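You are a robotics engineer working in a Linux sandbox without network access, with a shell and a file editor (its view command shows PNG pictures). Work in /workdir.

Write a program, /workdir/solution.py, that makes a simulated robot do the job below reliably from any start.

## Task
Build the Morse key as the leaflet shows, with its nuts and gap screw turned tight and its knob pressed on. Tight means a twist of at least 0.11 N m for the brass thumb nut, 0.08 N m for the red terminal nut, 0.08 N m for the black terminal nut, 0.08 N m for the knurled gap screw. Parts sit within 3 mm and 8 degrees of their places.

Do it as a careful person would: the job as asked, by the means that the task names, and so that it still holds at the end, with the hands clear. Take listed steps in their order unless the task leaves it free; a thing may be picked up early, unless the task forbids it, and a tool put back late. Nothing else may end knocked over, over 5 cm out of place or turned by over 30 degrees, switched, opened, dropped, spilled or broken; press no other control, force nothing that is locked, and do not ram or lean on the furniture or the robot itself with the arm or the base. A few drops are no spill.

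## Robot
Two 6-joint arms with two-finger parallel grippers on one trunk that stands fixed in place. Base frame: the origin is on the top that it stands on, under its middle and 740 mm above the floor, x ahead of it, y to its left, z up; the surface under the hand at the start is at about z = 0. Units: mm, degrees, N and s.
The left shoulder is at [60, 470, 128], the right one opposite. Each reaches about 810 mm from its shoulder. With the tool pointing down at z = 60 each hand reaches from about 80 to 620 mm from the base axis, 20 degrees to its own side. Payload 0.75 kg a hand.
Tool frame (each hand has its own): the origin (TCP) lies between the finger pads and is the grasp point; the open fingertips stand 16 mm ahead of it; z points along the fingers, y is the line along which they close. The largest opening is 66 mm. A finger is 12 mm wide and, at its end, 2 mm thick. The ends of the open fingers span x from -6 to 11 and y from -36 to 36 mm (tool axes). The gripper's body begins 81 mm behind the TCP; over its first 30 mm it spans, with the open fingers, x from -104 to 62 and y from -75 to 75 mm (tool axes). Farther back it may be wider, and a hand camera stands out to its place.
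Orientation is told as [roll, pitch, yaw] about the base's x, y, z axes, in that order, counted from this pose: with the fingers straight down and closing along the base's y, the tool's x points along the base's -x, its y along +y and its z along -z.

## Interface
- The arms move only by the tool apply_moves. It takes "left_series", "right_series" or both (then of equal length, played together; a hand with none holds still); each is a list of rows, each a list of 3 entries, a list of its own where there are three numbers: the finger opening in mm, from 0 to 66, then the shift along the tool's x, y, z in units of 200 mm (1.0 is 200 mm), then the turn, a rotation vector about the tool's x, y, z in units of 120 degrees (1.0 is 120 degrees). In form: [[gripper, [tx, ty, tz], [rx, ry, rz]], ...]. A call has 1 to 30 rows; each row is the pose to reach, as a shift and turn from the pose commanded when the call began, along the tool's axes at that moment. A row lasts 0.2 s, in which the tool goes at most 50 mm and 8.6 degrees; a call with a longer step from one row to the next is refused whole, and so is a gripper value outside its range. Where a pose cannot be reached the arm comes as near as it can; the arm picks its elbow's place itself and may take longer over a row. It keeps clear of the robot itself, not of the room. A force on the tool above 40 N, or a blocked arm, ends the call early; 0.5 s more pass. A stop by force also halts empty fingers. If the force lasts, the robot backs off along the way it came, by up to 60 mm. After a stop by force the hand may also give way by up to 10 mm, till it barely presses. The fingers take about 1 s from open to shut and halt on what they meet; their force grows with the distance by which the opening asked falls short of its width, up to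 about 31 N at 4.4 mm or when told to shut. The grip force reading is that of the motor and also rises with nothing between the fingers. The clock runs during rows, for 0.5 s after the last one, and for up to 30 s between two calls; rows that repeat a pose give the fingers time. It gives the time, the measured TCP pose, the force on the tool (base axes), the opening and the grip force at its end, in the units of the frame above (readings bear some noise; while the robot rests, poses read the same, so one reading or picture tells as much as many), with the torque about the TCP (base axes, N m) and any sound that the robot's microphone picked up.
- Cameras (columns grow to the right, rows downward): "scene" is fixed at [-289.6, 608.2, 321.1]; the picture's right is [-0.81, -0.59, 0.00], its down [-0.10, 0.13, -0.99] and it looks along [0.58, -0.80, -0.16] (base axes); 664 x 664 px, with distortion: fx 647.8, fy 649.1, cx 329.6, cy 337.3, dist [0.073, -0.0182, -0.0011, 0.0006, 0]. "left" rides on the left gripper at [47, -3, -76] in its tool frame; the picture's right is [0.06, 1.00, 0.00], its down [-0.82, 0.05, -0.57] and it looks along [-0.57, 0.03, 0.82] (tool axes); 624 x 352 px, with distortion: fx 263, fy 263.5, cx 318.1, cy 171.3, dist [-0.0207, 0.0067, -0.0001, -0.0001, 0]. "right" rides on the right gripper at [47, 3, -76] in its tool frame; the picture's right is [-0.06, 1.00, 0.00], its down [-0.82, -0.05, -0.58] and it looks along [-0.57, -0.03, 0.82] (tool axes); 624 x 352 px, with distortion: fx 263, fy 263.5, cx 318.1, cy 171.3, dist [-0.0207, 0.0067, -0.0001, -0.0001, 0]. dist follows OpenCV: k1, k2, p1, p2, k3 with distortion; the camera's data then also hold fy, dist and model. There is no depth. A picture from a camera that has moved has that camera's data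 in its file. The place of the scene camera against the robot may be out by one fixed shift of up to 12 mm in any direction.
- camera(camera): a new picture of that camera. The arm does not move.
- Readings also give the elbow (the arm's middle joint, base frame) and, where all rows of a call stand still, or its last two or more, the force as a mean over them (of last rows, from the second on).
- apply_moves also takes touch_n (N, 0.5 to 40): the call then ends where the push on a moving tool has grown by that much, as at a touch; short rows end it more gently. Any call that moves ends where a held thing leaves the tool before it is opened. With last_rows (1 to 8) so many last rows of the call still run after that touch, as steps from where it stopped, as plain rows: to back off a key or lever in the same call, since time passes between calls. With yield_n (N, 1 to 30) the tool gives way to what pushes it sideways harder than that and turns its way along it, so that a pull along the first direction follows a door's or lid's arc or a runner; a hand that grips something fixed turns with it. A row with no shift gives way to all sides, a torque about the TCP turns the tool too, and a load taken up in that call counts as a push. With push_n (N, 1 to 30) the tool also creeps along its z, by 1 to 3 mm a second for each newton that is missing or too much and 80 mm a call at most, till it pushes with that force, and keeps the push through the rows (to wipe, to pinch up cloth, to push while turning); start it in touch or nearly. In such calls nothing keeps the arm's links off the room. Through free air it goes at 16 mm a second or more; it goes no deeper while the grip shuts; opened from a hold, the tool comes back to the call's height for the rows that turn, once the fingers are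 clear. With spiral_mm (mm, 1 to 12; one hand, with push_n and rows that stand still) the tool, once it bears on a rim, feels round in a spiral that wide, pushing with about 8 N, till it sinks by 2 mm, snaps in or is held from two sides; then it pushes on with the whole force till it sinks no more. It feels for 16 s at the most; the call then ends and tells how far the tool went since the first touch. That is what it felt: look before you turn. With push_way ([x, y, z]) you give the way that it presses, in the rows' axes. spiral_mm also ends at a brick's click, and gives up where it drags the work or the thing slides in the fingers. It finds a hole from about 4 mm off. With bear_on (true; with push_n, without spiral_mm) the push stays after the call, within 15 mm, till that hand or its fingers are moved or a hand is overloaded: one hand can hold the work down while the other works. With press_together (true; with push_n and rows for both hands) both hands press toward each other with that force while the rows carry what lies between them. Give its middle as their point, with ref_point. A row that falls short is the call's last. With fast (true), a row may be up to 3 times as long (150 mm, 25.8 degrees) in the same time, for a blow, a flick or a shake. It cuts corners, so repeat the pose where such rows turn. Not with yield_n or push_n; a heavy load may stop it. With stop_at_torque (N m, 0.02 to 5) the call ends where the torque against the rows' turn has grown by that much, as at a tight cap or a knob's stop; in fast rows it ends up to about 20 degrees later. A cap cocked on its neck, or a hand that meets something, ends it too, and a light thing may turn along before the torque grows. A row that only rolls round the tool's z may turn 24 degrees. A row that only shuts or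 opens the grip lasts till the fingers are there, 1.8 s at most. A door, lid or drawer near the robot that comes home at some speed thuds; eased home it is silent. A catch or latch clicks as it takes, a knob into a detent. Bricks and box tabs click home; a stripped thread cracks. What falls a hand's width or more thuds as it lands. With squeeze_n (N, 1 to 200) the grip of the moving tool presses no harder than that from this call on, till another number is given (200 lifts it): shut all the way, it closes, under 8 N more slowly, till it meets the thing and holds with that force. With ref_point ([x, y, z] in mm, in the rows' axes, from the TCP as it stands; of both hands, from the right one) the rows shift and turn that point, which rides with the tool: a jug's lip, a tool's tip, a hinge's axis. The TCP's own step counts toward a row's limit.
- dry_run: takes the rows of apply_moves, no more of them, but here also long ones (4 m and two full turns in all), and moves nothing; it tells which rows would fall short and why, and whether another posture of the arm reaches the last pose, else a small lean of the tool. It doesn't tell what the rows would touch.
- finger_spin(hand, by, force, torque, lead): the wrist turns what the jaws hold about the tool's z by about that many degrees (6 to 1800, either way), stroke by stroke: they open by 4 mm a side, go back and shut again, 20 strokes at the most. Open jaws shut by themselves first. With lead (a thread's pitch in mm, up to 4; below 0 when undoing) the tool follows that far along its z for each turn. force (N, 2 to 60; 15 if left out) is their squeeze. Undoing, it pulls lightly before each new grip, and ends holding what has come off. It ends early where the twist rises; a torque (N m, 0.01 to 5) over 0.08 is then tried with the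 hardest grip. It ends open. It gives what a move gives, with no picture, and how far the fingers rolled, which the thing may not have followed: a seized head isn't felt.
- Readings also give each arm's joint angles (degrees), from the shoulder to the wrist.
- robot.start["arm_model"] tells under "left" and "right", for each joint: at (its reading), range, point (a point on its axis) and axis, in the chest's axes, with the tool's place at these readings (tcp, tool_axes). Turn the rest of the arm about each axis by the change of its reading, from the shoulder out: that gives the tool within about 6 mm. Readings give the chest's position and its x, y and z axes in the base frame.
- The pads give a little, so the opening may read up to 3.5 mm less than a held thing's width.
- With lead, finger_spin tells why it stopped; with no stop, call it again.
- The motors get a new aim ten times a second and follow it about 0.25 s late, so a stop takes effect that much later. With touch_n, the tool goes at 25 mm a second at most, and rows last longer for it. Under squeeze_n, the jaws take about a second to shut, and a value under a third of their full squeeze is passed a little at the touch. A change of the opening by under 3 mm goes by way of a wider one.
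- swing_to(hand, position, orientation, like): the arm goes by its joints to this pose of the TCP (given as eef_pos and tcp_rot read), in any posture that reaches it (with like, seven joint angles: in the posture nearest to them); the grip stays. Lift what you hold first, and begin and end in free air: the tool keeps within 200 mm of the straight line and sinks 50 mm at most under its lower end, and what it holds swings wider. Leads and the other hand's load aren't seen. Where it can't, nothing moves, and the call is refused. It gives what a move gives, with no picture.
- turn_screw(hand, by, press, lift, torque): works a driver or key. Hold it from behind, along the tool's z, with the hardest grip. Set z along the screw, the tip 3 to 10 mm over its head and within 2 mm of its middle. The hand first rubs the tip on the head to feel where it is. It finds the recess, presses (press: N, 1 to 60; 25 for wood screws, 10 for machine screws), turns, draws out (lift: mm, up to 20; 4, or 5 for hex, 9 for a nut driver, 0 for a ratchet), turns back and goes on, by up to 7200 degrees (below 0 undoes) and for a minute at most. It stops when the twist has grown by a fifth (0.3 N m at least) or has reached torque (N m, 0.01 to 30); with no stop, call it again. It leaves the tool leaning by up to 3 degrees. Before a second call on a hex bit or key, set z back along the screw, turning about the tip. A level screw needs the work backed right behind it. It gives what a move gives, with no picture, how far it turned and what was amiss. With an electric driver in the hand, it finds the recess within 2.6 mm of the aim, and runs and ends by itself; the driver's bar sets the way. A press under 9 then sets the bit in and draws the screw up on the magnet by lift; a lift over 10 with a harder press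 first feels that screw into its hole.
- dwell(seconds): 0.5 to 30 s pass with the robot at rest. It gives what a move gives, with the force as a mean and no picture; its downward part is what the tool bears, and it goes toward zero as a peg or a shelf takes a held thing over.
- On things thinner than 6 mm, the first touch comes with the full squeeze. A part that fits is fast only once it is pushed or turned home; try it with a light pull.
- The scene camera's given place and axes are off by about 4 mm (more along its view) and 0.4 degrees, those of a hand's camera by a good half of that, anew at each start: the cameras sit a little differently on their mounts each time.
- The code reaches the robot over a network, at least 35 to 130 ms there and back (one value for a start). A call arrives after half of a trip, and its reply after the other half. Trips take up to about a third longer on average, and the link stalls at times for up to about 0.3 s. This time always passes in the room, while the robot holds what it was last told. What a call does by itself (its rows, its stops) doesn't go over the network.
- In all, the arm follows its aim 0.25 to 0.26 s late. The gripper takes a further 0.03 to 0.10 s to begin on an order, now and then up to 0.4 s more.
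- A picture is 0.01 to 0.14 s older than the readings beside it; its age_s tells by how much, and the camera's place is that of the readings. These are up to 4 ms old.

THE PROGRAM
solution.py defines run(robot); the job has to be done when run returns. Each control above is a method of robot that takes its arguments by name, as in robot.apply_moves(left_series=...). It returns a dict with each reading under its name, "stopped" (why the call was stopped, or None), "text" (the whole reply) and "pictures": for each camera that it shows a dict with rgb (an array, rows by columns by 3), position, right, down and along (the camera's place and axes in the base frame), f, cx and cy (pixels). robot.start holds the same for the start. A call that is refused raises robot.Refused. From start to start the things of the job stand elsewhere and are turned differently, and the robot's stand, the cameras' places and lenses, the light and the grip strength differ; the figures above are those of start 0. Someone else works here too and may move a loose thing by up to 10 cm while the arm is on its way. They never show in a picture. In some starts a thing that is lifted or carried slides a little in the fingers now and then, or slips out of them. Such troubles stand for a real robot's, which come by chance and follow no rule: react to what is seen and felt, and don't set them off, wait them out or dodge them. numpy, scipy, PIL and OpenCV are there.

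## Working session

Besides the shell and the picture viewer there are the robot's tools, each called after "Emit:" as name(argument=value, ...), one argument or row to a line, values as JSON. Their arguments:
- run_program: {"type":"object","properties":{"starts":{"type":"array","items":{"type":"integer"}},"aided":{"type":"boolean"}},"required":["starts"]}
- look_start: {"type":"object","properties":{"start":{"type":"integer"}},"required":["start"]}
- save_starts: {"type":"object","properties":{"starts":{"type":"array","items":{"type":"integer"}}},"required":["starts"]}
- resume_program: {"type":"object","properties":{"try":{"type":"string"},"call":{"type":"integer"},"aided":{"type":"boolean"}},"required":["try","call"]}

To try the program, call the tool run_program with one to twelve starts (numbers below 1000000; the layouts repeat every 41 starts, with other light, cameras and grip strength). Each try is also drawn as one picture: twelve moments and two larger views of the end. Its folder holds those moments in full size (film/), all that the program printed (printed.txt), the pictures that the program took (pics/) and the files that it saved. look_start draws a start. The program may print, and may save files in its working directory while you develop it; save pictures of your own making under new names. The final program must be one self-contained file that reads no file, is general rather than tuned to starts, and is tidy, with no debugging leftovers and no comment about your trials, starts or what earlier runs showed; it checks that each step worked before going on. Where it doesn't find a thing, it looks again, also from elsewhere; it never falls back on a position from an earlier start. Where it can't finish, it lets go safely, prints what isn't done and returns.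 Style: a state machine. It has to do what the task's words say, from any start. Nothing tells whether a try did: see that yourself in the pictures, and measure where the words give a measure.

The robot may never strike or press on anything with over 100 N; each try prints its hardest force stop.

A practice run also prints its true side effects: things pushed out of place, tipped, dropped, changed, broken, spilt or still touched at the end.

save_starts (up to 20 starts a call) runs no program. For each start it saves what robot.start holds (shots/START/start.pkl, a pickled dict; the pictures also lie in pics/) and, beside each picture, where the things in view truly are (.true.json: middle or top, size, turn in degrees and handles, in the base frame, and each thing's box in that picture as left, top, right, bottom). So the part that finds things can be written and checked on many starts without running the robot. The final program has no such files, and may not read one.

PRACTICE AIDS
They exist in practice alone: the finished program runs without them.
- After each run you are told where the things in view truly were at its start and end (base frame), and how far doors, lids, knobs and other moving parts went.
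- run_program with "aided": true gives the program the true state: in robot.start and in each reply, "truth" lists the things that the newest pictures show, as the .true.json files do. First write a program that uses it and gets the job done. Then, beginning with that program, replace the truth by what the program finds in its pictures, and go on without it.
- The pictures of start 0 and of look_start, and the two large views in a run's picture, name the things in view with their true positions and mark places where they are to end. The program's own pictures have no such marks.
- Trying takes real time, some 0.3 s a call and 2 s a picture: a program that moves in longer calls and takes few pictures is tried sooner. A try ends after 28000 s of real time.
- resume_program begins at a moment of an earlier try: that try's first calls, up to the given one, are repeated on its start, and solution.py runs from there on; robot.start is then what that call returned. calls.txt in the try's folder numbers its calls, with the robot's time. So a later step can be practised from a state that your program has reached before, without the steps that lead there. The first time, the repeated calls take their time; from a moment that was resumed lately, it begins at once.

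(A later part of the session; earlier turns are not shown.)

```bash
cd /workdir; cat src/45* src/50* src/60*
```

```text
# ------------------------------------------------------------------ arms

def read_tool(reply, side):
    axes = Rotation.from_euler("xyz", reply[side + "_tcp_rot"], degrees=True).as_matrix() @ DOWN
    return pose(reply[side + "_eef_pos"], axes)


def read_camera(shot):
    axes = Rotation.from_matrix(np.array([shot["right"], shot["down"], shot["along"]]).T).as_matrix()
    return pose(shot["position"], axes)


class Halted(Exception):
    """A move ended before its last row."""


class Arm:
    """Moves one hand to true poses. Each joint trails its aim by an amount that depends on the way it last went."""

    STIFFNESS = 4.6                                 # N m for one degree between a joint and its aim
    SLACK = np.array([0, 1.4, 0.6, 0, 0, 0])        # degrees that an aim goes back before a sinking joint rises

    def __init__(self, robot, side, calibration):
        self.robot, self.side, self.calibration = robot, side, calibration
        self.chain = calibration.chains[side]
        self.angles = self.chain.solve(read_tool(robot.start, side))
        self.aim = self.angles.copy()
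        self.lag = np.zeros(6)
        self.adrift = False
        self.opening = 66.0
        self.balance = np.ones(3)
        self.heard, self.drags = [], []
        self.note(robot.start)

    @property
    def hand(self):
        return self.calibration.hand(self.side, self.angles)

    @property
    def lead(self):
        """How far the aim lies below the tool."""
        return self.chain.tool(self.angles)[2, 3] - self.chain.tool(self.aim)[2, 3]

    @property
    def pressing(self):
        """How hard the hand bears down on something: the upward force beyond the friction of a free descent."""
        return self.reply[self.side + "_ft_force"][2] - (np.median(self.drags) if self.drags else 0)

    def note(self, reply):
        angles = self.chain.solve(read_tool(reply, self.side))
        self.calibration.fade(self.side, np.abs(angles - self.angles).sum())
        self.angles, self.reply, self.gap = angles, reply, reply[self.side + "_finger_gap"]
        self.heard += [line for line in reply.get("text", "").splitlines() if "heard" in line]
        return reply

    def has_heard(self, sound):
        return any(sound in line for line in self.heard)

    def snap(self):
        return self.robot.camera(camera=self.side)["pictures"][self.side]

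    def play(self, aims, rests=0, **options):
        """Send joint aims as rows."""
        aims = list(aims) + [aims[-1]] * rests
        for first in range(0, len(aims), 28):
            start = self.chain.tool(self.aim)
            tools = [self.chain.tool(aim) for aim in aims[first:first + 28]]
            rows = [[self.opening, (step[:3, 3] / 200).tolist(), (turn_vector(step) / 120).tolist()]
                    for step in inv(start) @ np.array(tools)]
            reply = self.note(self.robot.apply_moves(**{self.side + "_series": rows}, **options))
            if reply["stopped"] or "out of reach" in reply["text"]:
                line = [between(a, b, share) for a, b in zip([start] + tools, tools) for share in np.linspace(0, 1, 21)]
                got = read_tool(reply, self.side)
                on_line = "row's line" in reply["text"]
                self.aim = self.chain.solve(min(line, key=lambda tool: norm(offset(tool, got))) if on_line else got)
                self.adrift = True
                raise Halted(reply["stopped"] or "out of reach")
            self.aim = aims[first:first + 28][-1].copy()

    def path(self, hands):
        """Joint aims along straight lines through true poses."""
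        aims = [self.aim]
        for hand in hands:
            aims += self.chain.line(aims[-1], self.calibration.angles(self.side, hand), 45.0)
        return aims

    def move(self, *hands):
        self.play(self.path(hands)[1:], rests=1)

    def lower_to(self, *hands):
        """Arrive with shoulder and elbow both sinking, so that they follow a further descent at once."""
        aims, goal = self.path(hands[:-1]), self.calibration.angles(self.side, hands[-1])
        aims += self.chain.line(aims[-1], goal + [0, -2.5, -2.5, 0, 5, 0], 45.0)
        self.play(aims[1:] + self.chain.line(aims[-1], goal, 12.0), rests=1)
        self.drags.append(self.reply[self.side + "_ft_force"][2])

    def over(self, hand, height):
        """The pose raised to that height, and drawn in or pushed out as far as the arm's joints ask for."""
        hand = shifted(hand, UP * max(0.0, height - hand[2, 3]))
        inward = unit((self.chain.shoulder - hand[:3, 3]) * [1, 1, 0])
        for _ in range(60):
            _, shoulder, elbow = self.calibration.angles(self.side, hand)[:3]
            if elbow > 30 and shoulder > Chain.RECLINE:
                break
            hand = shifted(hand, inward * (4 if shoulder > Chain.RECLINE else -4))
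        return hand

    def rise(self, by):
        """Go straight up, as far as the arm's length allows."""
        hand = shifted(self.calibration.hand(self.side, self.aim), UP * by)
        if self.calibration.angles(self.side, hand)[2] < 20:
            hand = self.over(hand, 0)
        aims = self.chain.line(self.aim, self.calibration.angles(self.side, hand), 12.0)
        self.play([aim - self.SLACK for aim in [self.aim] + aims], rests=1)
        if self.adrift:
            self.resync()

    def miss(self, hand, point):
        """The way from a point of the hand to where it would be if the hand had this pose."""
        return carry(hand, point) - carry(self.hand, point)

    def slopes(self, point):
        """How a point of the hand moves and the hand turns for one degree of each joint."""
        slopes = self.chain.slopes(self.angles)
        slopes[:3] += np.cross(np.radians(slopes[3:].T), self.hand[:3, :3] @ point).T
        return slopes

    def by_wrist(self, point, change):
        """The turn of the three light wrist joints that shifts a point sideways and yaws the hand as in this change."""
        return np.concatenate([np.zeros(3), np.linalg.solve(self.slopes(point)[np.ix_([0, 1, 5], [3, 4, 5])], change[[0, 1, 5]])])

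    def step(self, change):
        self.play(self.chain.line(self.aim, self.aim + change, 5.0))

    def trim(self, hand, point, sink):
        """Sink by so much and bring a point of the hand over its goal. Shoulder and elbow stick if they turn back, so they don't."""
        turning = offset(self.hand, hand)[3:]
        turning[:2] *= 1 - 1.2 / max(norm(turning[:2]), 1.2)
        wanted = np.concatenate([0.9 * self.miss(hand, point)[:2], [-sink], 0.9 * turning])
        weights, least = np.array([1, 1, 1, 0.3, 0.3, 1]), [-np.inf, 0, 0, -np.inf, -np.inf, -np.inf]
        self.step(lsq_linear(self.slopes(point) * weights[:, None], wanted * weights, (least, np.inf), "bvls").x)

    def settle(self, hand, point, within, tries):
        """Come down on a pose from above, till the point is within that distance of its goal, seen from above."""
        for _ in range(tries):
            miss = self.miss(hand, point)
            sink = max(0.0, -0.75 * miss[2] - 0.2) if self.pressing < 3.5 else 0.0
            if norm(miss[:2]) < within and sink < 0.6:
                break
            self.trim(hand, point, sink)
        self.lag = self.aim - self.angles

    def bear_down(self, hand, point, force, stride):
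        """Sink till the point is a little below its goal or presses with that force. The wrist gives way to what guides it."""
        farthest = self.lead + 16
        for _ in range(20):
            left = 2.0 - self.miss(hand, point)[2]
            if left < 0.5 or self.pressing > force or self.lead > farthest:
                return
            unloaded = self.calibration.hand(self.side, np.concatenate([self.angles[:3], (self.aim - self.lag)[3:]]))
            aside = np.concatenate([carry(hand, point) - carry(unloaded, point), offset(unloaded, hand)[3:]])
            self.step(self.by_wrist(point, aside) + np.linalg.solve(self.slopes(point), [0, 0, -min(stride, left + 1), 0, 0, 0]))

    def push(self, force):
        """Aim at where the hand has come to, and so far beyond that it bears straight down with this force."""
        levers = np.degrees(self.chain.slopes(self.angles)[2]) / 1000
        self.play(self.chain.line(self.aim, self.angles + self.lag - force * levers / self.STIFFNESS, 12.0))

    def stir(self, point, radius):
        """Take a point of the hand once round a level circle."""
        ways = [np.array([np.cos(angle), np.sin(angle), 0, 0, 0, 0]) for angle in np.radians(range(0, 361, 45))]
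        self.play([self.aim + self.by_wrist(point, radius * way) for way in ways] + [self.aim])

    def roll(self, to, stride=23.0, **options):
        """Turn the wrist to this angle; tells whether a stop on torque ended that."""
        posture, count = self.aim[:5], int(abs(to - self.aim[5]) / stride) + 1
        try:
            self.play([np.append(posture, angle) for angle in np.linspace(self.aim[5], to, count + 1)[1:]], **options)
        except Halted as halt:
            if "torque" not in str(halt):
                raise
            self.play([np.append(posture, self.aim[5])])
            return True
        return False

    def resync(self):
        """After a stop the commanded pose is known only roughly: set it anew, in free air."""
        tool = self.chain.tool(self.aim)
        turns = Rotation.from_matrix(tool[:3, :3] @ DOWN).as_euler("xyz", degrees=True)
        self.note(self.robot.swing_to(hand=self.side, position=tool[:3, 3].tolist(), orientation=turns.tolist(),
                                      like=self.reply[self.side + "_joint angles"]))
        self.adrift = False

    def open(self, opening):
        self.opening = float(min(opening, 66))
        self.play([self.aim])

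    def shut(self, squeeze):
        self.opening = 0.0
        self.play([self.aim], rests=2, squeeze_n=squeeze)


# ------------------------------------------------------------------ planning

TIP = np.array([0.0, 0.0, 15.6])
PAD = np.array([3.0, 0.0, 12.0])
THUMB = np.array([3.4, 0.0, 15.6])


@lru_cache(maxsize=None)
def hand_points(gap):
    """Points on the fingers and on the gripper's body in the tool's frame, and the clearance that each should keep."""
    levels = np.array([15.6, 11, 6, 0, -8, -16, -26, -42, -60])
    sections = [np.interp(levels, [-60, -26, 15.6], widths) for widths in ([-27, -16.4, -2], [27, 17.9, 9], [6, 3.9, 0], [22, 15, 2])]
    points = [(x, side * (y + gap / 2), z) for z, back, front, inner, outer in zip(levels, *sections)
              for x in np.linspace(back, front, 4) for y in (inner, outer) for side in (-1, 1)]
    points += [(x, y, -81) for x in (-30, 0, 30, 60) for y in range(-75, 76, 25)]
    points += [(x, y, z) for x, z in ((66, -64), (40, -64), (-60, -100), (-85, -100), (-104, -100)) for y in (-25, 0, 25)]
    points += [(50 * np.cos(a), 50 * np.sin(a), z) for a in np.radians(range(0, 360, 45)) for z in (-160, -220)]
    points = np.array(points, float)
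    return points, np.outer(0.5 + 0.1 * (TIP[2] - points[:, 2]), UP)


def outline_of(hand, gap):
    """The points of a hand at this pose, each lowered by its clearance."""
    points, clearance = hand_points(round(gap))
    return carry(hand, points) - clearance


def lean_of(hand):
    return angle_between(hand[:3, 2], -UP)


def grip_on(kind, spin, pitch):
    """The pose of the hand in the frame of a part that it holds; the fingers close across the part's axis."""
    axes = hand_axes(spin, pitch)
    return pose(UP * (kind.tips + TIP[2] - PAD[2] if abs(pitch) < 45 else kind.middle) - axes @ PAD, axes)


def release_gap(kind):
    return kind.width + 13


class Planner:
    """Chooses arms and poses by their cost: lean, stretch, and nearness to other things."""

    def __init__(self, arms, chart):
        self.arms, self.chart = arms, chart
        self.chance, self.whim = np.random.default_rng(0), 0.0
        self.direct_limit = 20.0

    def strain(self, arm, hand, gap, crowded=False):
        """The cost of a pose of the hand. After failures some whim is added, so that other ways get their turn."""
        lean = lean_of(hand)
        if lean > 58:
            return np.inf
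        angles = arm.calibration.angles(arm.side, hand)
        room = arm.chain.room(angles)
        if room < 0:
            return np.inf
        points = outline_of(hand, gap)
        cost = (lean / 30) ** 2 + (max(0, 10 - room) / 8) ** 2 + 0.3 * arm.chain.wobble(angles)
        cost += self.chart.depths(points).clip(0, 25) @ [0.8, 0.15, 0.03] + (2.5 * self.chart.crowding(points) if crowded else 0)
        return cost + self.whim * self.chance.random()

    def vantage(self, arm, spot):
        """A pose from which the hand's camera has a good view of a spot."""
        radial = heading(spot - arm.chain.shoulder)
        options = []
        for aside in (0, -35, 35, -70, 70):
            for pitch in range(0, -41, -8):
                back = (20 + 95 * np.tan(np.radians(-pitch))) * turn([0, 0, radial + aside])[:, 0]
                hand = pose(spot + 110 * UP - back, hand_axes(radial + aside, pitch))
                options.append((self.strain(arm, hand, 66) + (aside / 50) ** 2, hand))
        cost, hand = min(options, key=lambda option: option[0])
        return hand if cost < 20 else None

    def seating(self, arm, kind, seat, key, grip):
        """The cost and the turn of the seat with which the arm best puts in a part that it holds by this grip."""
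        options = []
        for spin in range(0, 360, kind.period):
            hand = seat @ level_pose((0, 0, 0), spin) @ grip
            facing = (key[:2, 3] - seat[:2, 3]) @ hand[:2, 0] / 100
            options.append((self.strain(arm, hand, release_gap(kind)) + 0.5 * facing, spin))
        cost, spin = min(options)
        return cost + (lean_of(grip) / 22) ** 2, spin

    @staticmethod
    def restings(kind, grip):
        """Ways to let go of a part on a level floor at the origin, as (cost, its pose); laying it down costs more."""
        tilts = [(0.7 * share ** 2, share * kind.steady) for share in (0, 0.5, 1)]
        tilts += [(7 + (more / 15) ** 2, tilt + more) for tilt in kind.tilts[1:2] for more in (0, 12, 22)]
        for cost, tilt in tilts:
            for side in (-1, 1):
                at = pose(axes=turn(side * tilt * unit(grip[:3, 1] * [1, 1, 0])))
                at[2, 3] = -carry(at, kind.shape.points)[:, 2].min()
                if lean_of(at @ grip) < 56:
                    yield cost + (2.5 if kind.steady else 9), at

    def resting_cost(self, kind, grip):
        return min((cost + (lean_of(at @ grip) / 30) ** 2 + max(0, -outline_of(at @ grip, release_gap(kind))[:, 2].min())
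                    for cost, at in self.restings(kind, grip)), default=np.inf)

    def picking(self, part, seat, key):
        """The arm, the grip and the opening that bring a part toward its seat at the least cost."""
        kind, spins = part.kind, range(0, 360, min(part.kind.period, 180))
        least = min(self.seating(arm, kind, seat, key, grip_on(kind, 0, pitch))[0] for arm in self.arms for pitch in (0, -12, -24))
        best = (np.inf, None, None, None)
        for pitch in sorted(range(-180, 180, 6), key=lambda pitch: abs(abs(pitch) - part.tilt)):
            grips = [grip for grip in (grip_on(kind, spin, pitch) for spin in spins) if lean_of(part.at @ grip) < 46]
            for arm in self.arms if grips else ():
                later = min(least, 20) + self.resting_cost(kind, grips[0])
                direct = self.seating(arm, kind, seat, key, grips[0])[0] if kind.round else 0
                for grip in grips:
                    onward = min(later, direct if kind.round else self.seating(arm, kind, seat, key, grip)[0])
                    for margin, penalty in ((17, 0), (10, 0.6)):
                        if onward + penalty + (lean_of(part.at @ grip) / 30) ** 2 < best[0]:
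                            cost = onward + penalty + self.strain(arm, part.at @ grip, kind.width + margin, crowded=True)
                            best = min(best, (cost, arm, grip, kind.width + margin), key=lambda plan: plan[0])
        self.direct_limit = min(least, 20)
        return best[1:]

    def worth_seating(self, arm, kind, seat, key, grip):
        """Whether a held part is better put in at once than set down and taken anew."""
        return self.seating(arm, kind, seat, key, grip)[0] < self.direct_limit + self.resting_cost(kind, grip) + 1

    def free_spots(self, count=6):
        """Level, bare places that both arms reach, as (cost, place)."""
        chart = self.chart
        cost = 6 * morphed(np.maximum(chart.clutter, chart.reliefs[0] > chart.floor), cv2.MORPH_DILATE, 34)
        cost += 6 * (np.abs(chart.inside) < 26) + 0.5 * (chart.inside < 0) + ((170 - np.linalg.norm(chart.places, axis=2)).clip(0) / 25) ** 2
        for arm in self.arms:
            cost += ((np.linalg.norm(chart.places - arm.chain.shoulder[:2], axis=2) - 520).clip(0) / 35) ** 2
        for _ in range(count):
            cell = np.unravel_index(cost.argmin(), cost.shape)
            yield float(cost[cell]), np.append(chart.places[cell], chart.floor[cell])
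            cost[np.linalg.norm(chart.places - chart.places[cell], axis=2) < 35] = np.inf

    def setting_down(self, arm, kind, grip):
        """The pose at which a held part is best let go."""
        restings = list(self.restings(kind, grip)) or [(0, inv(grip) @ pose(axes=DOWN))]
        options = [(far + cost, level_pose(spot, yaw) @ at) for far, spot in self.free_spots() for cost, at in restings for yaw in range(0, 360, 30)]
        return min(options, key=lambda option: option[0] + self.strain(arm, option[1] @ grip, kind.width + 17, crowded=True))[1]


# ------------------------------------------------------------------ the robot and what it knows

# The lanes along which the table is surveyed: distance from the middle, yaw toward it, height and far end.
LANES = ((190, 0, 230, 420), (100, 0, 165, 490), (290, 15, 165, 490), (190, -30, 190, 470))
TRAVEL_HEIGHT = 140.0


def board_pixels(rgb):
    colours = rgb[::3, ::3].reshape(-1, 3).astype(float)
    light, red, yellow = tone(colours).T
    return colours[(light > 5.0) & (red < -0.05) & (red > -0.17) & (np.abs(yellow - 0.04) < 0.06)]


class Rig:
    """Both arms with their cameras, and the key as far as it is built."""

    def __init__(self, robot):
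        start, sides = robot.start, ("left", "right")
        mounts = {side: inv(read_tool(start, side)) @ read_camera(start["pictures"][side]) for side in sides}
        self.calibration = Calibration({side: Chain(start, side) for side in sides}, mounts)
        self.arms = [Arm(robot, side, self.calibration) for side in sides]
        self.parked = set()
        self.chart = None
        self.built = {}
        self.key_quality = 0.0

    @property
    def key(self):
        return self.calibration.key()

    def known(self, without=None):
        """The key's base and the parts on it as (shape, pose) pairs."""
        return [(BASE, self.key)] + [(step.kind.shape, self.key @ at) for step, at in self.built.items() if step.kind is not without]

    # moving

    def aloft(self, hand, height):
        """The pose raised to that height at least, and till the working hand clears what is under it."""
        dip = self.chart.depths(outline_of(hand, 66))[2] if self.chart else 0
        return self.arm.over(hand, max(height, hand[2, 3] + min(dip, 100)))

    def travel(self, hand, gap=None):
        """Take the working hand to a pose by way of a height at which it clears everything."""
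        if gap is not None:
            self.arm.opening = float(min(gap, 66))
        self.arm.lower_to(self.aloft(self.arm.hand, TRAVEL_HEIGHT), self.aloft(hand, TRAVEL_HEIGHT), hand)

    def park(self, arm):
        if arm not in self.parked:
            place = arm.chain.shoulder * [1, 0.75, 1] + [280, 0, 140]
            arm.move(arm.over(arm.hand, 200), pose(place, hand_axes(0)))
            self.parked.add(arm)

    def use(self, arm):
        """Make this the working arm, with the other out of its way."""
        for other in self.arms:
            if other is not arm:
                self.arm = other
                self.park(other)
        self.arm = arm
        self.parked.discard(arm)
        return arm

    def nearest(self, place):
        return min(self.arms, key=lambda arm: norm((place - arm.chain.shoulder)[:2]))

    # looking

    def view(self, arm, picture, angles, gap):
        tool = inv(self.calibration.mount(arm.side))
        return View(picture, self.calibration.camera(arm.side, angles), [(shape, tool) for shape in finger_pair(gap)])

    def sweep(self, aside, yaw, height, far):
        """Pictures of the whole table, with all that view() needs to place them."""
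        shots, working = [], self.arm
        for arm in sorted(self.arms, key=lambda arm: (arm is working and self.chart is not None, -abs(arm.hand[1, 3]))):
            side, own = np.sign(arm.chain.shoulder[1]), []
            self.use(arm)
            arm.opening = 66.0 if arm.opening else 0.0
            for x, pitch in np.linspace((125, 23), (far, -14), 7):
                station = pose((x, side * aside, height), hand_axes(-side * yaw, pitch))
                arm.move(self.aloft(arm.hand, height - 15), self.aloft(station, height))
                own.append((arm.snap(), arm.angles, arm.gap))
            green = np.vstack([board_pixels(shot["rgb"]) for shot, _, _ in own])
            if len(green) > 200 and self.chart is None:
                arm.balance = BOARD_COLOUR / np.median(green, axis=0)
            shots += [(arm, Picture(shot, arm.balance), angles, gap) for shot, angles, gap in own]
        return shots

    def picture(self):
        return Picture(self.arm.snap(), self.arm.balance)

    def learn_fingers(self, picture):
        """The fingers in a picture tell how the camera sits on the hand."""
        def predict(state):
            return inv(self.calibration.mount(self.arm.side, state))

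        tool, spread = self.calibration.expect(self.arm.side, predict)
        wedges, roots = finger_pair(self.arm.gap)
        fit = Fit(picture, wedges, tool, spread, [(roots, tool)], lambda points: points[:, 2] > -22)
        if fit.quality > 0.4:
            self.calibration.learn(self.arm.side, predict, fit)

    def key_in_camera(self, state):
        return inv(self.calibration.camera(self.arm.side, self.arm.angles, state)) @ self.calibration.key(state)

    def fit_key(self, picture, carried=(), slid=0.0):
        view = self.view(self.arm, picture, self.arm.angles, self.arm.gap)
        at, spread = self.calibration.expect(self.arm.side, self.key_in_camera)
        spread = spread + spread_of(slid * np.array([1, 1, 0, 0, 0, 0.6]), at[:3, :3])
        return Fit(picture, BASE, at, spread, view.own + view.framed(self.known()[1:] + list(carried)))

    def learn_key(self, picture, carried=()):
        """The base in a picture tells where it stands and where the hand truly is."""
        fit = self.fit_key(picture, carried)
        for slid in (4.0, 12.0) if fit.length > 500 else ():
            if fit.quality < 0.4:
                moved = self.fit_key(picture, carried, slid)
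                if moved.quality > max(0.4, 1.4 * fit.quality):
                    fit = moved
                    self.calibration.loosen_key(slid)
        self.key_quality = fit.quality if fit.length > 200 else None
        if fit.length > 200 and fit.quality > 0.33:
            self.calibration.learn(self.arm.side, self.key_in_camera, fit)

    def look(self, carried=()):
        picture = self.picture()
        self.learn_key(picture, carried)
        return self.view(self.arm, picture, self.arm.angles, self.arm.gap)

    def calibrate(self, arm, rough):
        """Look at the base with three turns of the wrist; tells whether it was seen. A rough pose may be end for end."""
        middle = (self.key if rough is None else rough)[:3, 3]
        self.use(arm)
        qualities = []
        for aside, height, gap in ((-55, 180, 66), (25, 150, 30), (-115, 130, 30)):
            yaw = heading(middle - arm.chain.shoulder) - aside * np.sign(arm.chain.shoulder[1])
            arm.opening = float(gap) if arm.opening else 0.0
            arm.move(arm.over(pose(middle + height * UP - 15 * turn([0, 0, yaw])[:, 0], hand_axes(yaw)), 0))
            picture = self.picture()
            self.learn_fingers(picture)
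            if rough is not None:
                self.calibration.place_key(max((rough, rough @ level_pose((0, 0, 0), 180)), key=lambda key: self.try_key(picture, key)))
                rough = None
            self.learn_key(picture)
            qualities.append(self.key_quality or 0)
        return np.median(qualities) > 0.33

    def try_key(self, picture, key):
        self.calibration.place_key(key)
        return self.fit_key(picture).score

    def seat(self, step):
        """The pose in which a part ends. The lever has play, so its hole and its pin are taken as last seen."""
        place = np.array(step.seat, float)
        for other, at in self.built.items():
            if step.on_lever and other.kind is lever:
                place[:2] = carry(at, place - other.seat)[:2]
        return self.key @ level_pose(place, step.yaw)

    def follow_lever(self, view, carried=()):
        for step in self.built:
            if step.kind is lever:
                fit = view.fit(LEVER, self.seat(step), spread_of([0.4, 0.8, 0.4, 0.7, 0.7, 1.5], self.key), self.known(lever) + list(carried))
                if fit.quality > 0.25 and fit.length > 200:
                    self.built[step] = inv(self.key) @ fit.place
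```

```bash
cd /workdir; cat src/37* src/40*
```

```text
# ------------------------------------------------------------------ the table from above

CELL = 2.0
TABLE_AREA = (10, -540), (690, 540)


def patch(size, yaw=0.0):
    """A round or oblong patch as a table of cells."""
    span = int(np.hypot(*size) / 2 / CELL) + 1
    along, across = np.abs(np.tensordot(turn([0, 0, -yaw])[:2, :2], np.mgrid[-span:span + 1, -span:span + 1] * CELL, 1))
    outside = np.hypot(along, across) - size[0] / 2 if size[0] == size[1] else np.maximum(along - size[0] / 2, across - size[1] / 2)
    return np.float32(np.clip(0.5 - outside / CELL, 0, 1))


def covers(kind, at, place, margin):
    """Whether a part at this level pose stands on that place, seen from above."""
    return bool(np.all(np.abs(carry(inv(at), place)[:2]) < np.array(kind.size) / 2 + margin))


class Grid:
    """A rectangle of the table in square cells, in which parts are sought."""

    def __init__(self, low, high):
        self.low = np.array(low[:2], float)
        self.count = np.round((np.array(high[:2]) - self.low) / CELL).astype(int)
        self.places = np.float32(np.moveaxis(np.indices(self.count), 0, -1) * CELL + self.low)

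    def cells(self, points):
        cells = np.clip(np.round((np.asarray(points)[..., :2] - self.low) / CELL), 0, self.count - 1).astype(int)
        return cells[..., 0], cells[..., 1]

    def blend(self, views, tables, height):
        """The mean of what the views' tables hold at this height, and where any of them sees."""
        points = np.dstack([self.places, np.full(self.count, height, np.float32)])
        sums = 0
        for view, table in zip(views, tables):
            weight = (300 ** 2 / np.square(points - view.camera[:3, 3]).sum(axis=2)) ** 2
            sums = sums + weight[..., None] * view.sample(np.dstack([table, np.ones_like(view.clear)]) * view.clear[..., None], points)
        return np.float32(sums[..., :-1] / np.maximum(sums[..., -1:], 1e-6)), sums[..., -1] > 0.02

    @staticmethod
    def evidence(view, kind, known):
        """For each pixel: the chance that it shows such a part, and that it shows what such a part may stand on."""
        shows = view.picture.shows
        if kind is plate:
            return np.dstack([shows[..., [BLACK, BRASS, RED]].sum(axis=2), shows[..., GREEN]])
        own = shows[..., kind.stuff]
        if kind.stuff == STEEL:
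            own = np.maximum(own, 0.6 * view.picture.odd)
        if kind.stuff in (BRASS, STEEL):
            own = np.maximum(own, 0.7 * view.picture.glare)
        if kind.stuff == BLUE:
            own = view.picture.bluish
        key = view.cover(known, 1)
        taken = view.cover(known, 2, without=None if kind.stuff == BLACK else PLATE)
        return np.dstack([own * ~taken, np.maximum(shows[..., GREEN] + shows[..., TABLE], key)])

    def find(self, views, kind, known=(), count=10):
        """The likeliest places of such a part, apart from the known things, as (score, level pose of its patch)."""
        height = BOARD_TOP / 2 + kind.stand + kind.level
        shown, seen = self.blend(views, [self.evidence(view, kind, known) for view in views], height)
        layers = np.float32(np.dstack([shown, np.ones(self.count)]) * seen[..., None])
        yaws, scores = np.arange(0, 1 if kind.round else 180, 6), []
        for yaw in yaws:
            patches = [patch(np.add(kind.size, more), yaw) for more in (-2, 4, 12, 32)]
            inner, close, rim, far = (cv2.filter2D(layers, -1, kernel, borderType=cv2.BORDER_CONSTANT) for kernel in patches)
            rim, far = rim - close, far - rim
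            score = inner[..., 0] / np.maximum(inner[..., 2], 0.7 * patches[0].sum()) - 1.5 * rim[..., 0] / (rim[..., 2] + 1)
            scores.append(score * np.clip(2.5 * far[..., 1] / (far[..., 2] + 1) - 0.25, 0, 1))
        scores, yaws = np.max(scores, axis=0), yaws[np.argmax(scores, axis=0)]
        found = []
        while len(found) < count and scores.max() > 0.12:
            cell = np.unravel_index(scores.argmax(), scores.shape)
            found.append((float(scores[cell]), level_pose([*self.places[cell], height], yaws[cell])))
            scores[np.linalg.norm(self.places - self.places[cell], axis=2) < 0.55 * kind.size[0] + 8] = 0
        return found


def share_out(found, needed):
    """Let the surest sightings claim their places; a sighting on a place that another part claims counts less."""
    claims = []
    for score, kind, at in sorted(((score + kind.size[0] / 400, kind, at) for kind in found for score, at in found[kind]), key=lambda s: -s[0]):
        free = not any(covers(other, there, at[:3, 3], 5) for other, there in claims)
        if free and sum(other is kind for other, _ in claims) < needed[kind]:
            claims.append((kind, at))
    return {kind: sorted(((score - 0.5 * any(covers(other, there, at[:3, 3], 5) for other, there in claims if there is not at), at)
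                          for score, at in found[kind]), key=lambda s: -s[0]) for kind in found}


def morphed(table, operation, radius):
    size = 2 * int(radius / CELL) + 1
    return cv2.morphologyEx(np.float32(table), operation, cv2.getStructuringElement(cv2.MORPH_ELLIPSE, (size, size)))


def depth_in(mask):
    return CELL * cv2.distanceTransform(np.uint8(mask), cv2.DIST_L2, 5)


class Chart(Grid):
    """The table as the survey shows it: the board, mounds for the big things around it, and the small clutter."""

    def __init__(self, views):
        super().__init__(*TABLE_AREA)
        shown, seen = self.blend(views, [view.picture.shows[..., [GREEN, TABLE]] for view in views], BOARD_TOP)
        _, labels, sizes, _ = cv2.connectedComponentsWithStats(np.uint8(morphed(shown[..., 0] > 0.5, cv2.MORPH_OPEN, 8)))
        board = np.zeros(self.count, np.uint8)
        if len(sizes) > 1:
            green = np.argwhere(labels == 1 + sizes[1:, cv2.CC_STAT_AREA].argmax())[:, ::-1]
            cv2.fillConvexPoly(board, np.int32(16 * cv2.boxPoints(cv2.minAreaRect(np.float32(green)))), 1, shift=4)
        self.inside = depth_in(board) - depth_in(1 - board) + BOARD_RIM
        self.floor = np.float32(BOARD_TOP * (self.inside > 0))
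        self.clutter = np.zeros(self.count, np.float32)
        self.note_clutter(shown, seen)
        big = morphed((self.clutter > 0.5) & (self.inside < -8), cv2.MORPH_OPEN, 20)
        self.ground = np.maximum(self.floor, np.minimum(1.8 * depth_in(morphed(big, cv2.MORPH_CLOSE, 44)), 160))
        self.reliefs = []

    def note_clutter(self, shown, seen):
        bare = np.where(self.inside > 0, shown[..., 0], shown[..., 1])
        clutter = morphed(seen & (bare < 0.4) & (np.abs(self.inside) > 6), cv2.MORPH_OPEN, 2)
        self.clutter[seen] = cv2.GaussianBlur(clutter, (0, 0), 1.3)[seen]

    def refresh(self, view, part):
        """Take in what a near view shows around a part."""
        bare = np.maximum(view.picture.shows[..., [GREEN, TABLE]], view.cover([part.body], 4)[..., None])
        shown, seen = self.blend([view], [bare], self.floor[self.cells(part.at[:3, 3])] + 8)
        self.note_clutter(shown, seen & (np.linalg.norm(self.places - part.at[:2, 3], axis=2) < 90))

    def raise_bodies(self, bodies):
        """Work out how high things stand, with these (shape, pose) pairs among them."""
        relief = self.ground.copy()
        for points in sorted((carry(at, solid.points) for shape, at in bodies for solid in shape.solids), key=lambda p: p[:, 2].max()):
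            corners = cv2.convexHull(np.int32(16 * (points[:, :2] - self.low)[:, ::-1] / CELL))
            cv2.fillConvexPoly(relief, corners, float(points[:, 2].max()), shift=4)
        self.reliefs = np.array([morphed(np.maximum(relief, self.ground), cv2.MORPH_DILATE, radius) for radius in (0, 4, 10)])

    def depths(self, points):
        """How deep these points dip into things, and into things made wider by 4 and by 10 mm."""
        rows, columns = self.cells(points)
        return (self.reliefs[:, rows, columns] - points[:, 2]).max(axis=1).clip(0)

    def crowding(self, points):
        """From 0 to 2: how much these points stand among clutter."""
        cells = self.cells(points)
        low = np.clip((self.floor[cells] + 38 - points[:, 2]) / 10, 0, 1)
        return (self.clutter[cells] * low).max() + (self.clutter[cells] * low).sum() / (low.sum() + 1)


# ------------------------------------------------------------------ kinematics

class Chain:
    """The nominal kinematics of one arm: waist, shoulder, elbow, forearm roll, wrist pitch, wrist roll."""

    JOINTS = [0, 1, 3, 4, 5, 6]
    FLANGE = turn([0, 90, 0])
    RECLINE = -33.0     # leaning back farther would swing the elbow out over the table's edge

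    def __init__(self, start, side):
        model = start["arm_model"][side]
        points, angles = np.array(model["point"])[self.JOINTS], np.array(model["at"])[self.JOINTS]
        self.shoulder = points[1] + start["chest position"]
        ahead = np.cross(model["axis"][1], UP)
        ahead *= np.sign(ahead @ (points[4] - points[1]))
        self.upper = turn([0, -angles[1], 0]) @ [(points[2] - points[1]) @ ahead, 0, points[2, 2] - points[1, 2]]
        self.forearm = norm(points[4] - points[2])
        self.length = norm(model["tcp"] - points[4])
        self.limits = np.array(model["range"], float)[self.JOINTS]
        self.limits[1, 0] = self.RECLINE

    def forward(self, angles):
        """The elbow, the wrist, the direction of each joint's axis, and the tool's pose."""
        waist = turn([0, 0, angles[0]])
        elbow = self.shoulder + waist @ turn([0, angles[1], 0]) @ self.upper
        forearm = waist @ turn([0, angles[1] + angles[2] - 90, 0])
        wrist = elbow + self.forearm * forearm[:, 0]
        bent = forearm @ turn([angles[3], 0, 0]) @ turn([0, angles[4], 0])
        tool = pose(wrist + self.length * bent[:, 0], bent @ turn([angles[5], 0, 0]) @ self.FLANGE)
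        return elbow, wrist, np.array([UP, waist[:, 1], waist[:, 1], forearm[:, 0], bent[:, 1], bent[:, 0]]), tool

    def tool(self, angles):
        return self.forward(angles)[3]

    def solve(self, tool):
        """The joint angles for a tool pose, with the elbow up; for one too far away, those of the stretched arm."""
        way = tool[:3, 3] - self.length * tool[:3, 2] - self.shoulder
        upper, span = norm(self.upper), min(norm(way), norm(self.upper) + self.forearm)
        rise = heading([norm(way[:2]), way[2]])
        lift, sink = (np.degrees(np.arccos(np.clip((a * a + span * span - b * b) / (2 * a * span), -1, 1)))
                      for a, b in ((upper, self.forearm), (self.forearm, upper)))
        shoulder = heading(self.upper[::2]) - rise - lift
        bent = (turn([0, 0, heading(way)]) @ turn([0, sink - rise, 0])).T @ tool[:3, :3] @ self.FLANGE.T
        return np.array([heading(way), shoulder, sink - rise + 90 - shoulder, heading([-bent[2, 0], bent[1, 0]]),
                         np.degrees(np.arccos(np.clip(bent[0, 0], -1, 1))), heading([bent[0, 2], bent[0, 1]])])

    def room(self, angles):
        """How many degrees the joints are from their stops and the elbow from being straight."""
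        return min((angles - self.limits[:, 0]).min(), (self.limits[:, 1] - angles).min(), angles[2] - 20, angles[4] - 10)

    def slopes(self, angles):
        """The change of the tool's pose for one degree of each joint."""
        elbow, wrist, ways, tool = self.forward(angles)
        levers = tool[:3, 3] - np.array([self.shoulder, self.shoulder, elbow, wrist, wrist, wrist])
        return np.hstack([np.radians(np.cross(ways, levers)), ways]).T

    def loads(self, angles):
        """Roughly the torque of the arm's own weight on each joint (N m)."""
        elbow, wrist, ways, tool = self.forward(angles)
        pivots = np.array([self.shoulder, self.shoulder, elbow, wrist, wrist, wrist])
        weights = [((self.shoulder + elbow) / 2, 7.8, 2), ((elbow + wrist) / 2, 6.9, 3), (wrist + 70 * tool[:3, 2], 7.4, 5)]
        return sum(np.sum(ways * np.cross(place - pivots, -UP * weight / 1000), axis=1) * (np.arange(6) < bearers)
                   for place, weight, bearers in weights)

    def line(self, start, end, stride, twist=8.0):
        """Joint angles that take the tool straight in the arm's plane while waist and wrist roll turn evenly."""
        first, last = (self.tool(angles * [0, 1, 1, 1, 1, 0]) for angles in (start, end))
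        count = 1
        while True:
            steps = []
            for share in np.arange(1, count + 1) / count:
                blend = first + share * (last - first)
                angles = self.solve(pose(blend[:3, 3], swing(first[:3, 2], unit(blend[:3, 2])) @ first[:3, :3]))
                steps.append(angles * [1, 1, 1, 1, 1, 0] + (start + share * (end - start)) * [1, 0, 0, 0, 0, 1])
            tools = [self.tool(angles) for angles in [start] + steps]
            changes = [offset(a, b) for a, b in zip(tools, tools[1:])]
            excess = max(max(norm(change[:3]) / stride, norm(change[3:]) / twist) for change in changes)
            if excess <= 1 or count > 150:
                return steps
            count = int(count * min(excess, 8)) + 1

    def wobble(self, angles):
        """How much a stretched arm magnifies small errors of its aim: 0 with the elbow at a right angle."""
        return np.tan(np.radians(np.clip(90 + heading(self.upper[::-2]) - angles[2], 0, 85))) ** 2


class Calibration:
    """A Kalman filter over both arms' true kinematics, their cameras' mounts and the place of the key's base."""

    ZEROS, STAND, SAG, MOUNT, LOCAL = slice(0, 6), slice(6, 9), slice(9, 15), slice(15, 21), slice(21, 27)
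    LOCAL_SIGMAS = np.array([0.5, 0.5, 0.5, 0.15, 0.15, 0.15])
    ARM_SIGMAS = np.concatenate([[0.7, 1.0, 1.0, 3.0, 3.0, 3.0], [3.0, 3.0, 3.0], [0.001, 0.2, 0.2, 0.5, 0.5, 0.001],
                                 [1.5, 1.5, 1.5, 0.25, 0.25, 0.25], LOCAL_SIGMAS])
    SLOTS = {"left": np.arange(27), "right": 27 + np.arange(27)}
    KEY = 54 + np.arange(6)

    def __init__(self, chains, mounts):
        self.chains, self.mounts = chains, mounts
        self.state = np.zeros(60)
        self.spread = np.diag(np.concatenate([self.ARM_SIGMAS, self.ARM_SIGMAS, np.ones(6)]) ** 2)
        self.rough_key = None

    def hand(self, side, angles, state=None):
        """Where the hand truly is at these joint readings."""
        own, chain = (self.state if state is None else state)[self.SLOTS[side]], self.chains[side]
        tool = chain.tool(angles + own[self.ZEROS] + own[self.SAG] * chain.loads(angles))
        return nudged(shifted(tool, own[self.STAND]), own[self.LOCAL])

    def angles(self, side, hand):
        """The joint readings at which the hand truly has this pose."""
        own, chain = self.state[self.SLOTS[side]], self.chains[side]
        angles = chain.solve(shifted(nudged(hand, -own[self.LOCAL]), -own[self.STAND])) - own[self.ZEROS]
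        angles[5] = wrap(angles[5])
        return angles - own[self.SAG] * chain.loads(angles - own[self.SAG] * chain.loads(angles))

    def mount(self, side, state=None):
        """The camera's pose in the hand."""
        return nudged(self.mounts[side], (self.state if state is None else state)[self.SLOTS[side]][self.MOUNT])

    def camera(self, side, angles, state=None):
        return self.hand(side, angles, state) @ self.mount(side, state)

    def key(self, state=None):
        return nudged(self.rough_key, (self.state if state is None else state)[self.KEY])

    def place_key(self, rough):
        self.rough_key = rough
        self.state[self.KEY] = 0
        self.spread[self.KEY, :] = self.spread[:, self.KEY] = 0
        self.spread[self.KEY, self.KEY] = np.square([12, 12, 0.01, 0.02, 0.02, 5])

    def loosen_key(self, shift):
        """The base may have slid by about this much."""
        self.spread[self.KEY, self.KEY] += np.square(shift * np.array([1, 1, 0, 0, 0, 0.6]))

    def fade(self, side, travel):
        """What the model leaves unexplained at one posture is forgotten as the joints travel on."""
        local, kept = self.SLOTS[side][self.LOCAL], np.exp(-travel / 60)
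        self.state[local] *= kept
        self.spread[local, :] *= kept
        self.spread[:, local] *= kept
        self.spread[local, local] += (1 - kept ** 2) * self.LOCAL_SIGMAS ** 2

    def slopes(self, side, predict, state):
        at, slopes = predict(state), np.zeros((6, len(state)))
        for slot in np.concatenate([self.SLOTS[side], self.KEY]):
            slopes[:, slot] = offset(at, predict(state + 0.01 * (np.arange(len(state)) == slot))) / 0.01
        return at, slopes

    def expect(self, side, predict):
        """The pose that predict(state) gives, and its covariance."""
        at, slopes = self.slopes(side, predict, self.state)
        return at, slopes @ self.spread @ slopes.T

    def learn(self, side, predict, fit):
        """Take in that predict(state) was seen as this fit."""
        state = self.state
        for _ in range(2):
            at, slopes = self.slopes(side, predict, state)
            gain = self.spread @ slopes.T @ np.linalg.inv(np.eye(6) + fit.information @ slopes @ self.spread @ slopes.T)
            state = self.state + gain @ (fit.information @ (offset(at, fit.at) + slopes @ (state - self.state)) + fit.pull)
        self.state = state
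        self.spread = self.spread - gain @ fit.information @ slopes @ self.spread
        self.spread = (self.spread + self.spread.T) / 2
```

```bash
cd /workdir; cat lg.sh sm.sh; ./sm.sh 030 | cut -c1-700; ls runs/030; grep -n "all the way" runs/030*/*/log.txt 2>/dev/null | head
```

```text
#!/bin/bash
# lg.sh RUN FROM TO : log lines between two call numbers
awk -v a=$2 -v b=$3 '{ if (match($0,/^ *\[[0-9]+\]/)) { s=substr($0,RSTART,RLENGTH); gsub(/[^0-9]/,"",s); n=s+0 } if (n>=a && n<=b) print }' /workdir/runs/$1/log.txt | grep -v -E "${4:-^$}" | sed -E 's/  +/ /g; s/\[ /[/g; s/\.0([],])/\1/g; s/ d \[[^]]*\]//' | cut -c1-${W:-150} | head -${N:-60}
#!/bin/bash
for d in /workdir/runs/$1*; do echo -n "${d##*start}: "; head -1 $d/sum.txt | sed -E 's/sur cal cha //; s/[A-Z]{3}:ok (T |pre che )?([A-Z]{3}:|fin)/\2/g; s/[A-Z]{3}:ok (T |pre che )?([A-Z]{3}:|fin)/\2/g; s/[A-Z]{3}:ok (T |pre che )?([A-Z]{3}:|fin)/\2/g' | cut -c1-${W:-330}; tail -1 $d/sum.txt | sed -E "s/not at the place where it was seen/NP/g; s/a move ended early \(//g; s/it isn't between the fingers/NBF/g; s/ \| /|/g" | cut -c1-${W:-330} | grep -v '^ *$'; done
100: see gra ok CON:see gra set ok KNO:see sur cha see see see sur cha see see see see see see sur cha see see see see sur cha see see see see see see see see sur cha see see see see see sur cha see see see see see see see see see see sur cha  t=1270 cpu=89 left 3
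  48:it is gone|619:NP|651:NP|653:NP|685:NP|688:NP|690:NP|693:NP|696:NP|729:NP|731:NP|733:NP|765:NP|767:NP|769:NP|772:NP|775:NP|777:NP|779:NP|811:NP|813:NP|815:NP|817:NP|849:NP|851:NP|854:NP|857:NP|860:NP|862:NP|864:NP|866:NP|869:NP
108: ok CON:see gra set ok LEV:see gra ins ins che gra ins che gra ins che GAP:see see gra see gra see gra see see gra see see rec rec rec rec rec rec rec rec rec rec rec rec rec rec rec rec rec rec rec rec rec rec rec rec rec rec rec rec rec rec rec rec rec rec rec rec rec rec rec rec rec rec rec rec rec rec rec rec rec rec rec rec 
  163:it didn't go in|187:it didn't stay in its place|221:it didn't stay in its place|521:NP|526:it is gone|533:it is gone|538:it is gone|541:NP|552:the fingers didn't close on it|554:out of reach)|555:out of reach)|556:out of reach)|557:out of reach)|558:out of reach)|559:out of reach)|560:out of reach)|561:out of reach)|562:ou
119: ok CON:see gra see see gra set ok LEV:ok gra ins che BRA:see gra ins ins che see gra set see gra set ok T FIN:see gra ins ins che RED:ok T T fin  t=1726 cpu=79 left 0
  81:it is gone|84:NP|182:it didn't stay in its place|298:it didn't go in|327:it didn't stay in its place|795:it didn't go in|1117:it isn't all the way down
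83: ok BRI:see gra ok RED:ok T T fin  t=1343 cpu=62 left 0
  156:it is gone|896:it isn't all the way down
84: ok CON:see gra see see see sur cha see gra see see gra see see sur cha see see gra rec see gra see see gra see see see see see sur cha see gra ins ins set ok BLA:ok T RED:ok gra ins rec see gra see gra see gra see gra see gra see gra see gra rec see gra see gra see gra see gra see gra see see see see gra see see sur cha see see 
  97:the fingers didn't close on it|100:NP|142:the fingers didn't close on it|159:the fingers didn't close on it|162:NP|194:NP|207:out of reach)|224:the fingers didn't close on it|238:the fingers didn't close on it|241:NP|243:NP|245:NP|247:NP|304:it didn't go in|319:it didn't go in|1086:it didn't stay in its place|1098:stopped i
92: ok CON:see gra see gra set ok BRI:see gra ins ins rec ins che fin  t=1394 cpu=67 left 0
  87:it is gone|209:it didn't go in|220:row 1 steps farther than a
95: ok CON:see gra see see see gra see see gra see see sur cha see gra set see gra set ok BLA:ok T RED:ok T T T T fin  t=1571 cpu=88 left 0
  94:the fingers didn't close on it|97:NP|110:the fingers didn't close on it|116:it is gone|120:NP|1009:it isn't all the way down|1034:it isn't all the way down|1053:it isn't all the way down
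98: ok LEV:see gra ins ins che BLA:see sur cha see sur cha see see see gra ins set ok T fin  t=1520 cpu=72 left 0
  152:it didn't go in|738:NP|740:NP|776:it didn't go inls: cannot access 'runs/030': No such file or directory
```

```bash
cd /workdir; ls -d runs/030*; W=200 N=70 ./lg.sh 030_*start83 870 930 'settle|base \[' 2>/dev/null || true
```

```text
runs/030_start100
runs/030_start108
runs/030_start119
runs/030_start83
runs/030_start84
runs/030_start92
runs/030_start95
runs/030_start98
 [873] shut gap 16.6
 [874] roll 0.08 stop False at 150 gap 16.5 Tz -0.02 tips [-84.6 -30.9 30.3]
 [883] shut gap 16.6
 [885] roll 0.08 stop True at -50 gap 15.5 Tz -0.15 tips [-84.8 -31.4 29.1]
 [890] shut gap 16.8
 [892] roll 0.15 stop True at -24 gap 16.8 Tz -0.15 tips [-83.9 -30.8 30.7]
[895] t=1306 red terminal nut: CHECK
 [896] base q0.36 n590 [1.1 1.7 1.5] 
 lever q0.30 n126 [10. 0.5 36. ] [-0. -0.1 0.9]
 [896] seen s12 q0.70 c [325.2 18.6 44.3] tilt 1 key [-84.5 -33.3 26.9] true [316, 24, 46] z0 37.0 tilt 0 yaw 5.0
 [896] seen s18 q0.65 c [321.3 20.7 52. ] tilt 17 key [-87.6 -39.6 34.9] true [316, 24, 46] z0 37.0 tilt 0 yaw 5.0
red terminal nut: it isn't all the way down
[896] t=1306 red terminal nut: TIGHTEN
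 [898] base q0.29 n787 [-0.9 -0.9 -0.6] 
 [906] shut gap 16.8
 [908] roll 0.08 stop True at -133 gap 16.2 Tz -0.05 tips [-81.5 -35.2 30.5]
 [916] shut gap 16.2
 [918] roll 0.15 stop True at 2 gap 15.6 Tz -0.13 tips [-82.3 -32.4 33.1]
[921] t=1340 red terminal nut: CHECK
 [922] base q0.43 n671 [-1.6 -0.5 0.4] 
 lever q0.42 n248 [9.8 0. 36. ] [0.1 -0.4 0.3]
 [922] seen s13 q0.75 c [324.9 18.5 44.9] tilt 1 key [-85.2 -32.4 27.4] true [316, 24, 46] z0 37.0 tilt 0 yaw 5.0
 [922] seen s18 q0.65 c [323. 21.8 51.6] tilt 16 key [-90.5 -35.4 34.5] true [316, 24, 46] z0 37.0 tilt 0 yaw 5.0
[922] t=1340 red terminal nut: NEXT
red terminal nut: done
[922] t=1340 -: FINISH
The Morse key is built.
```

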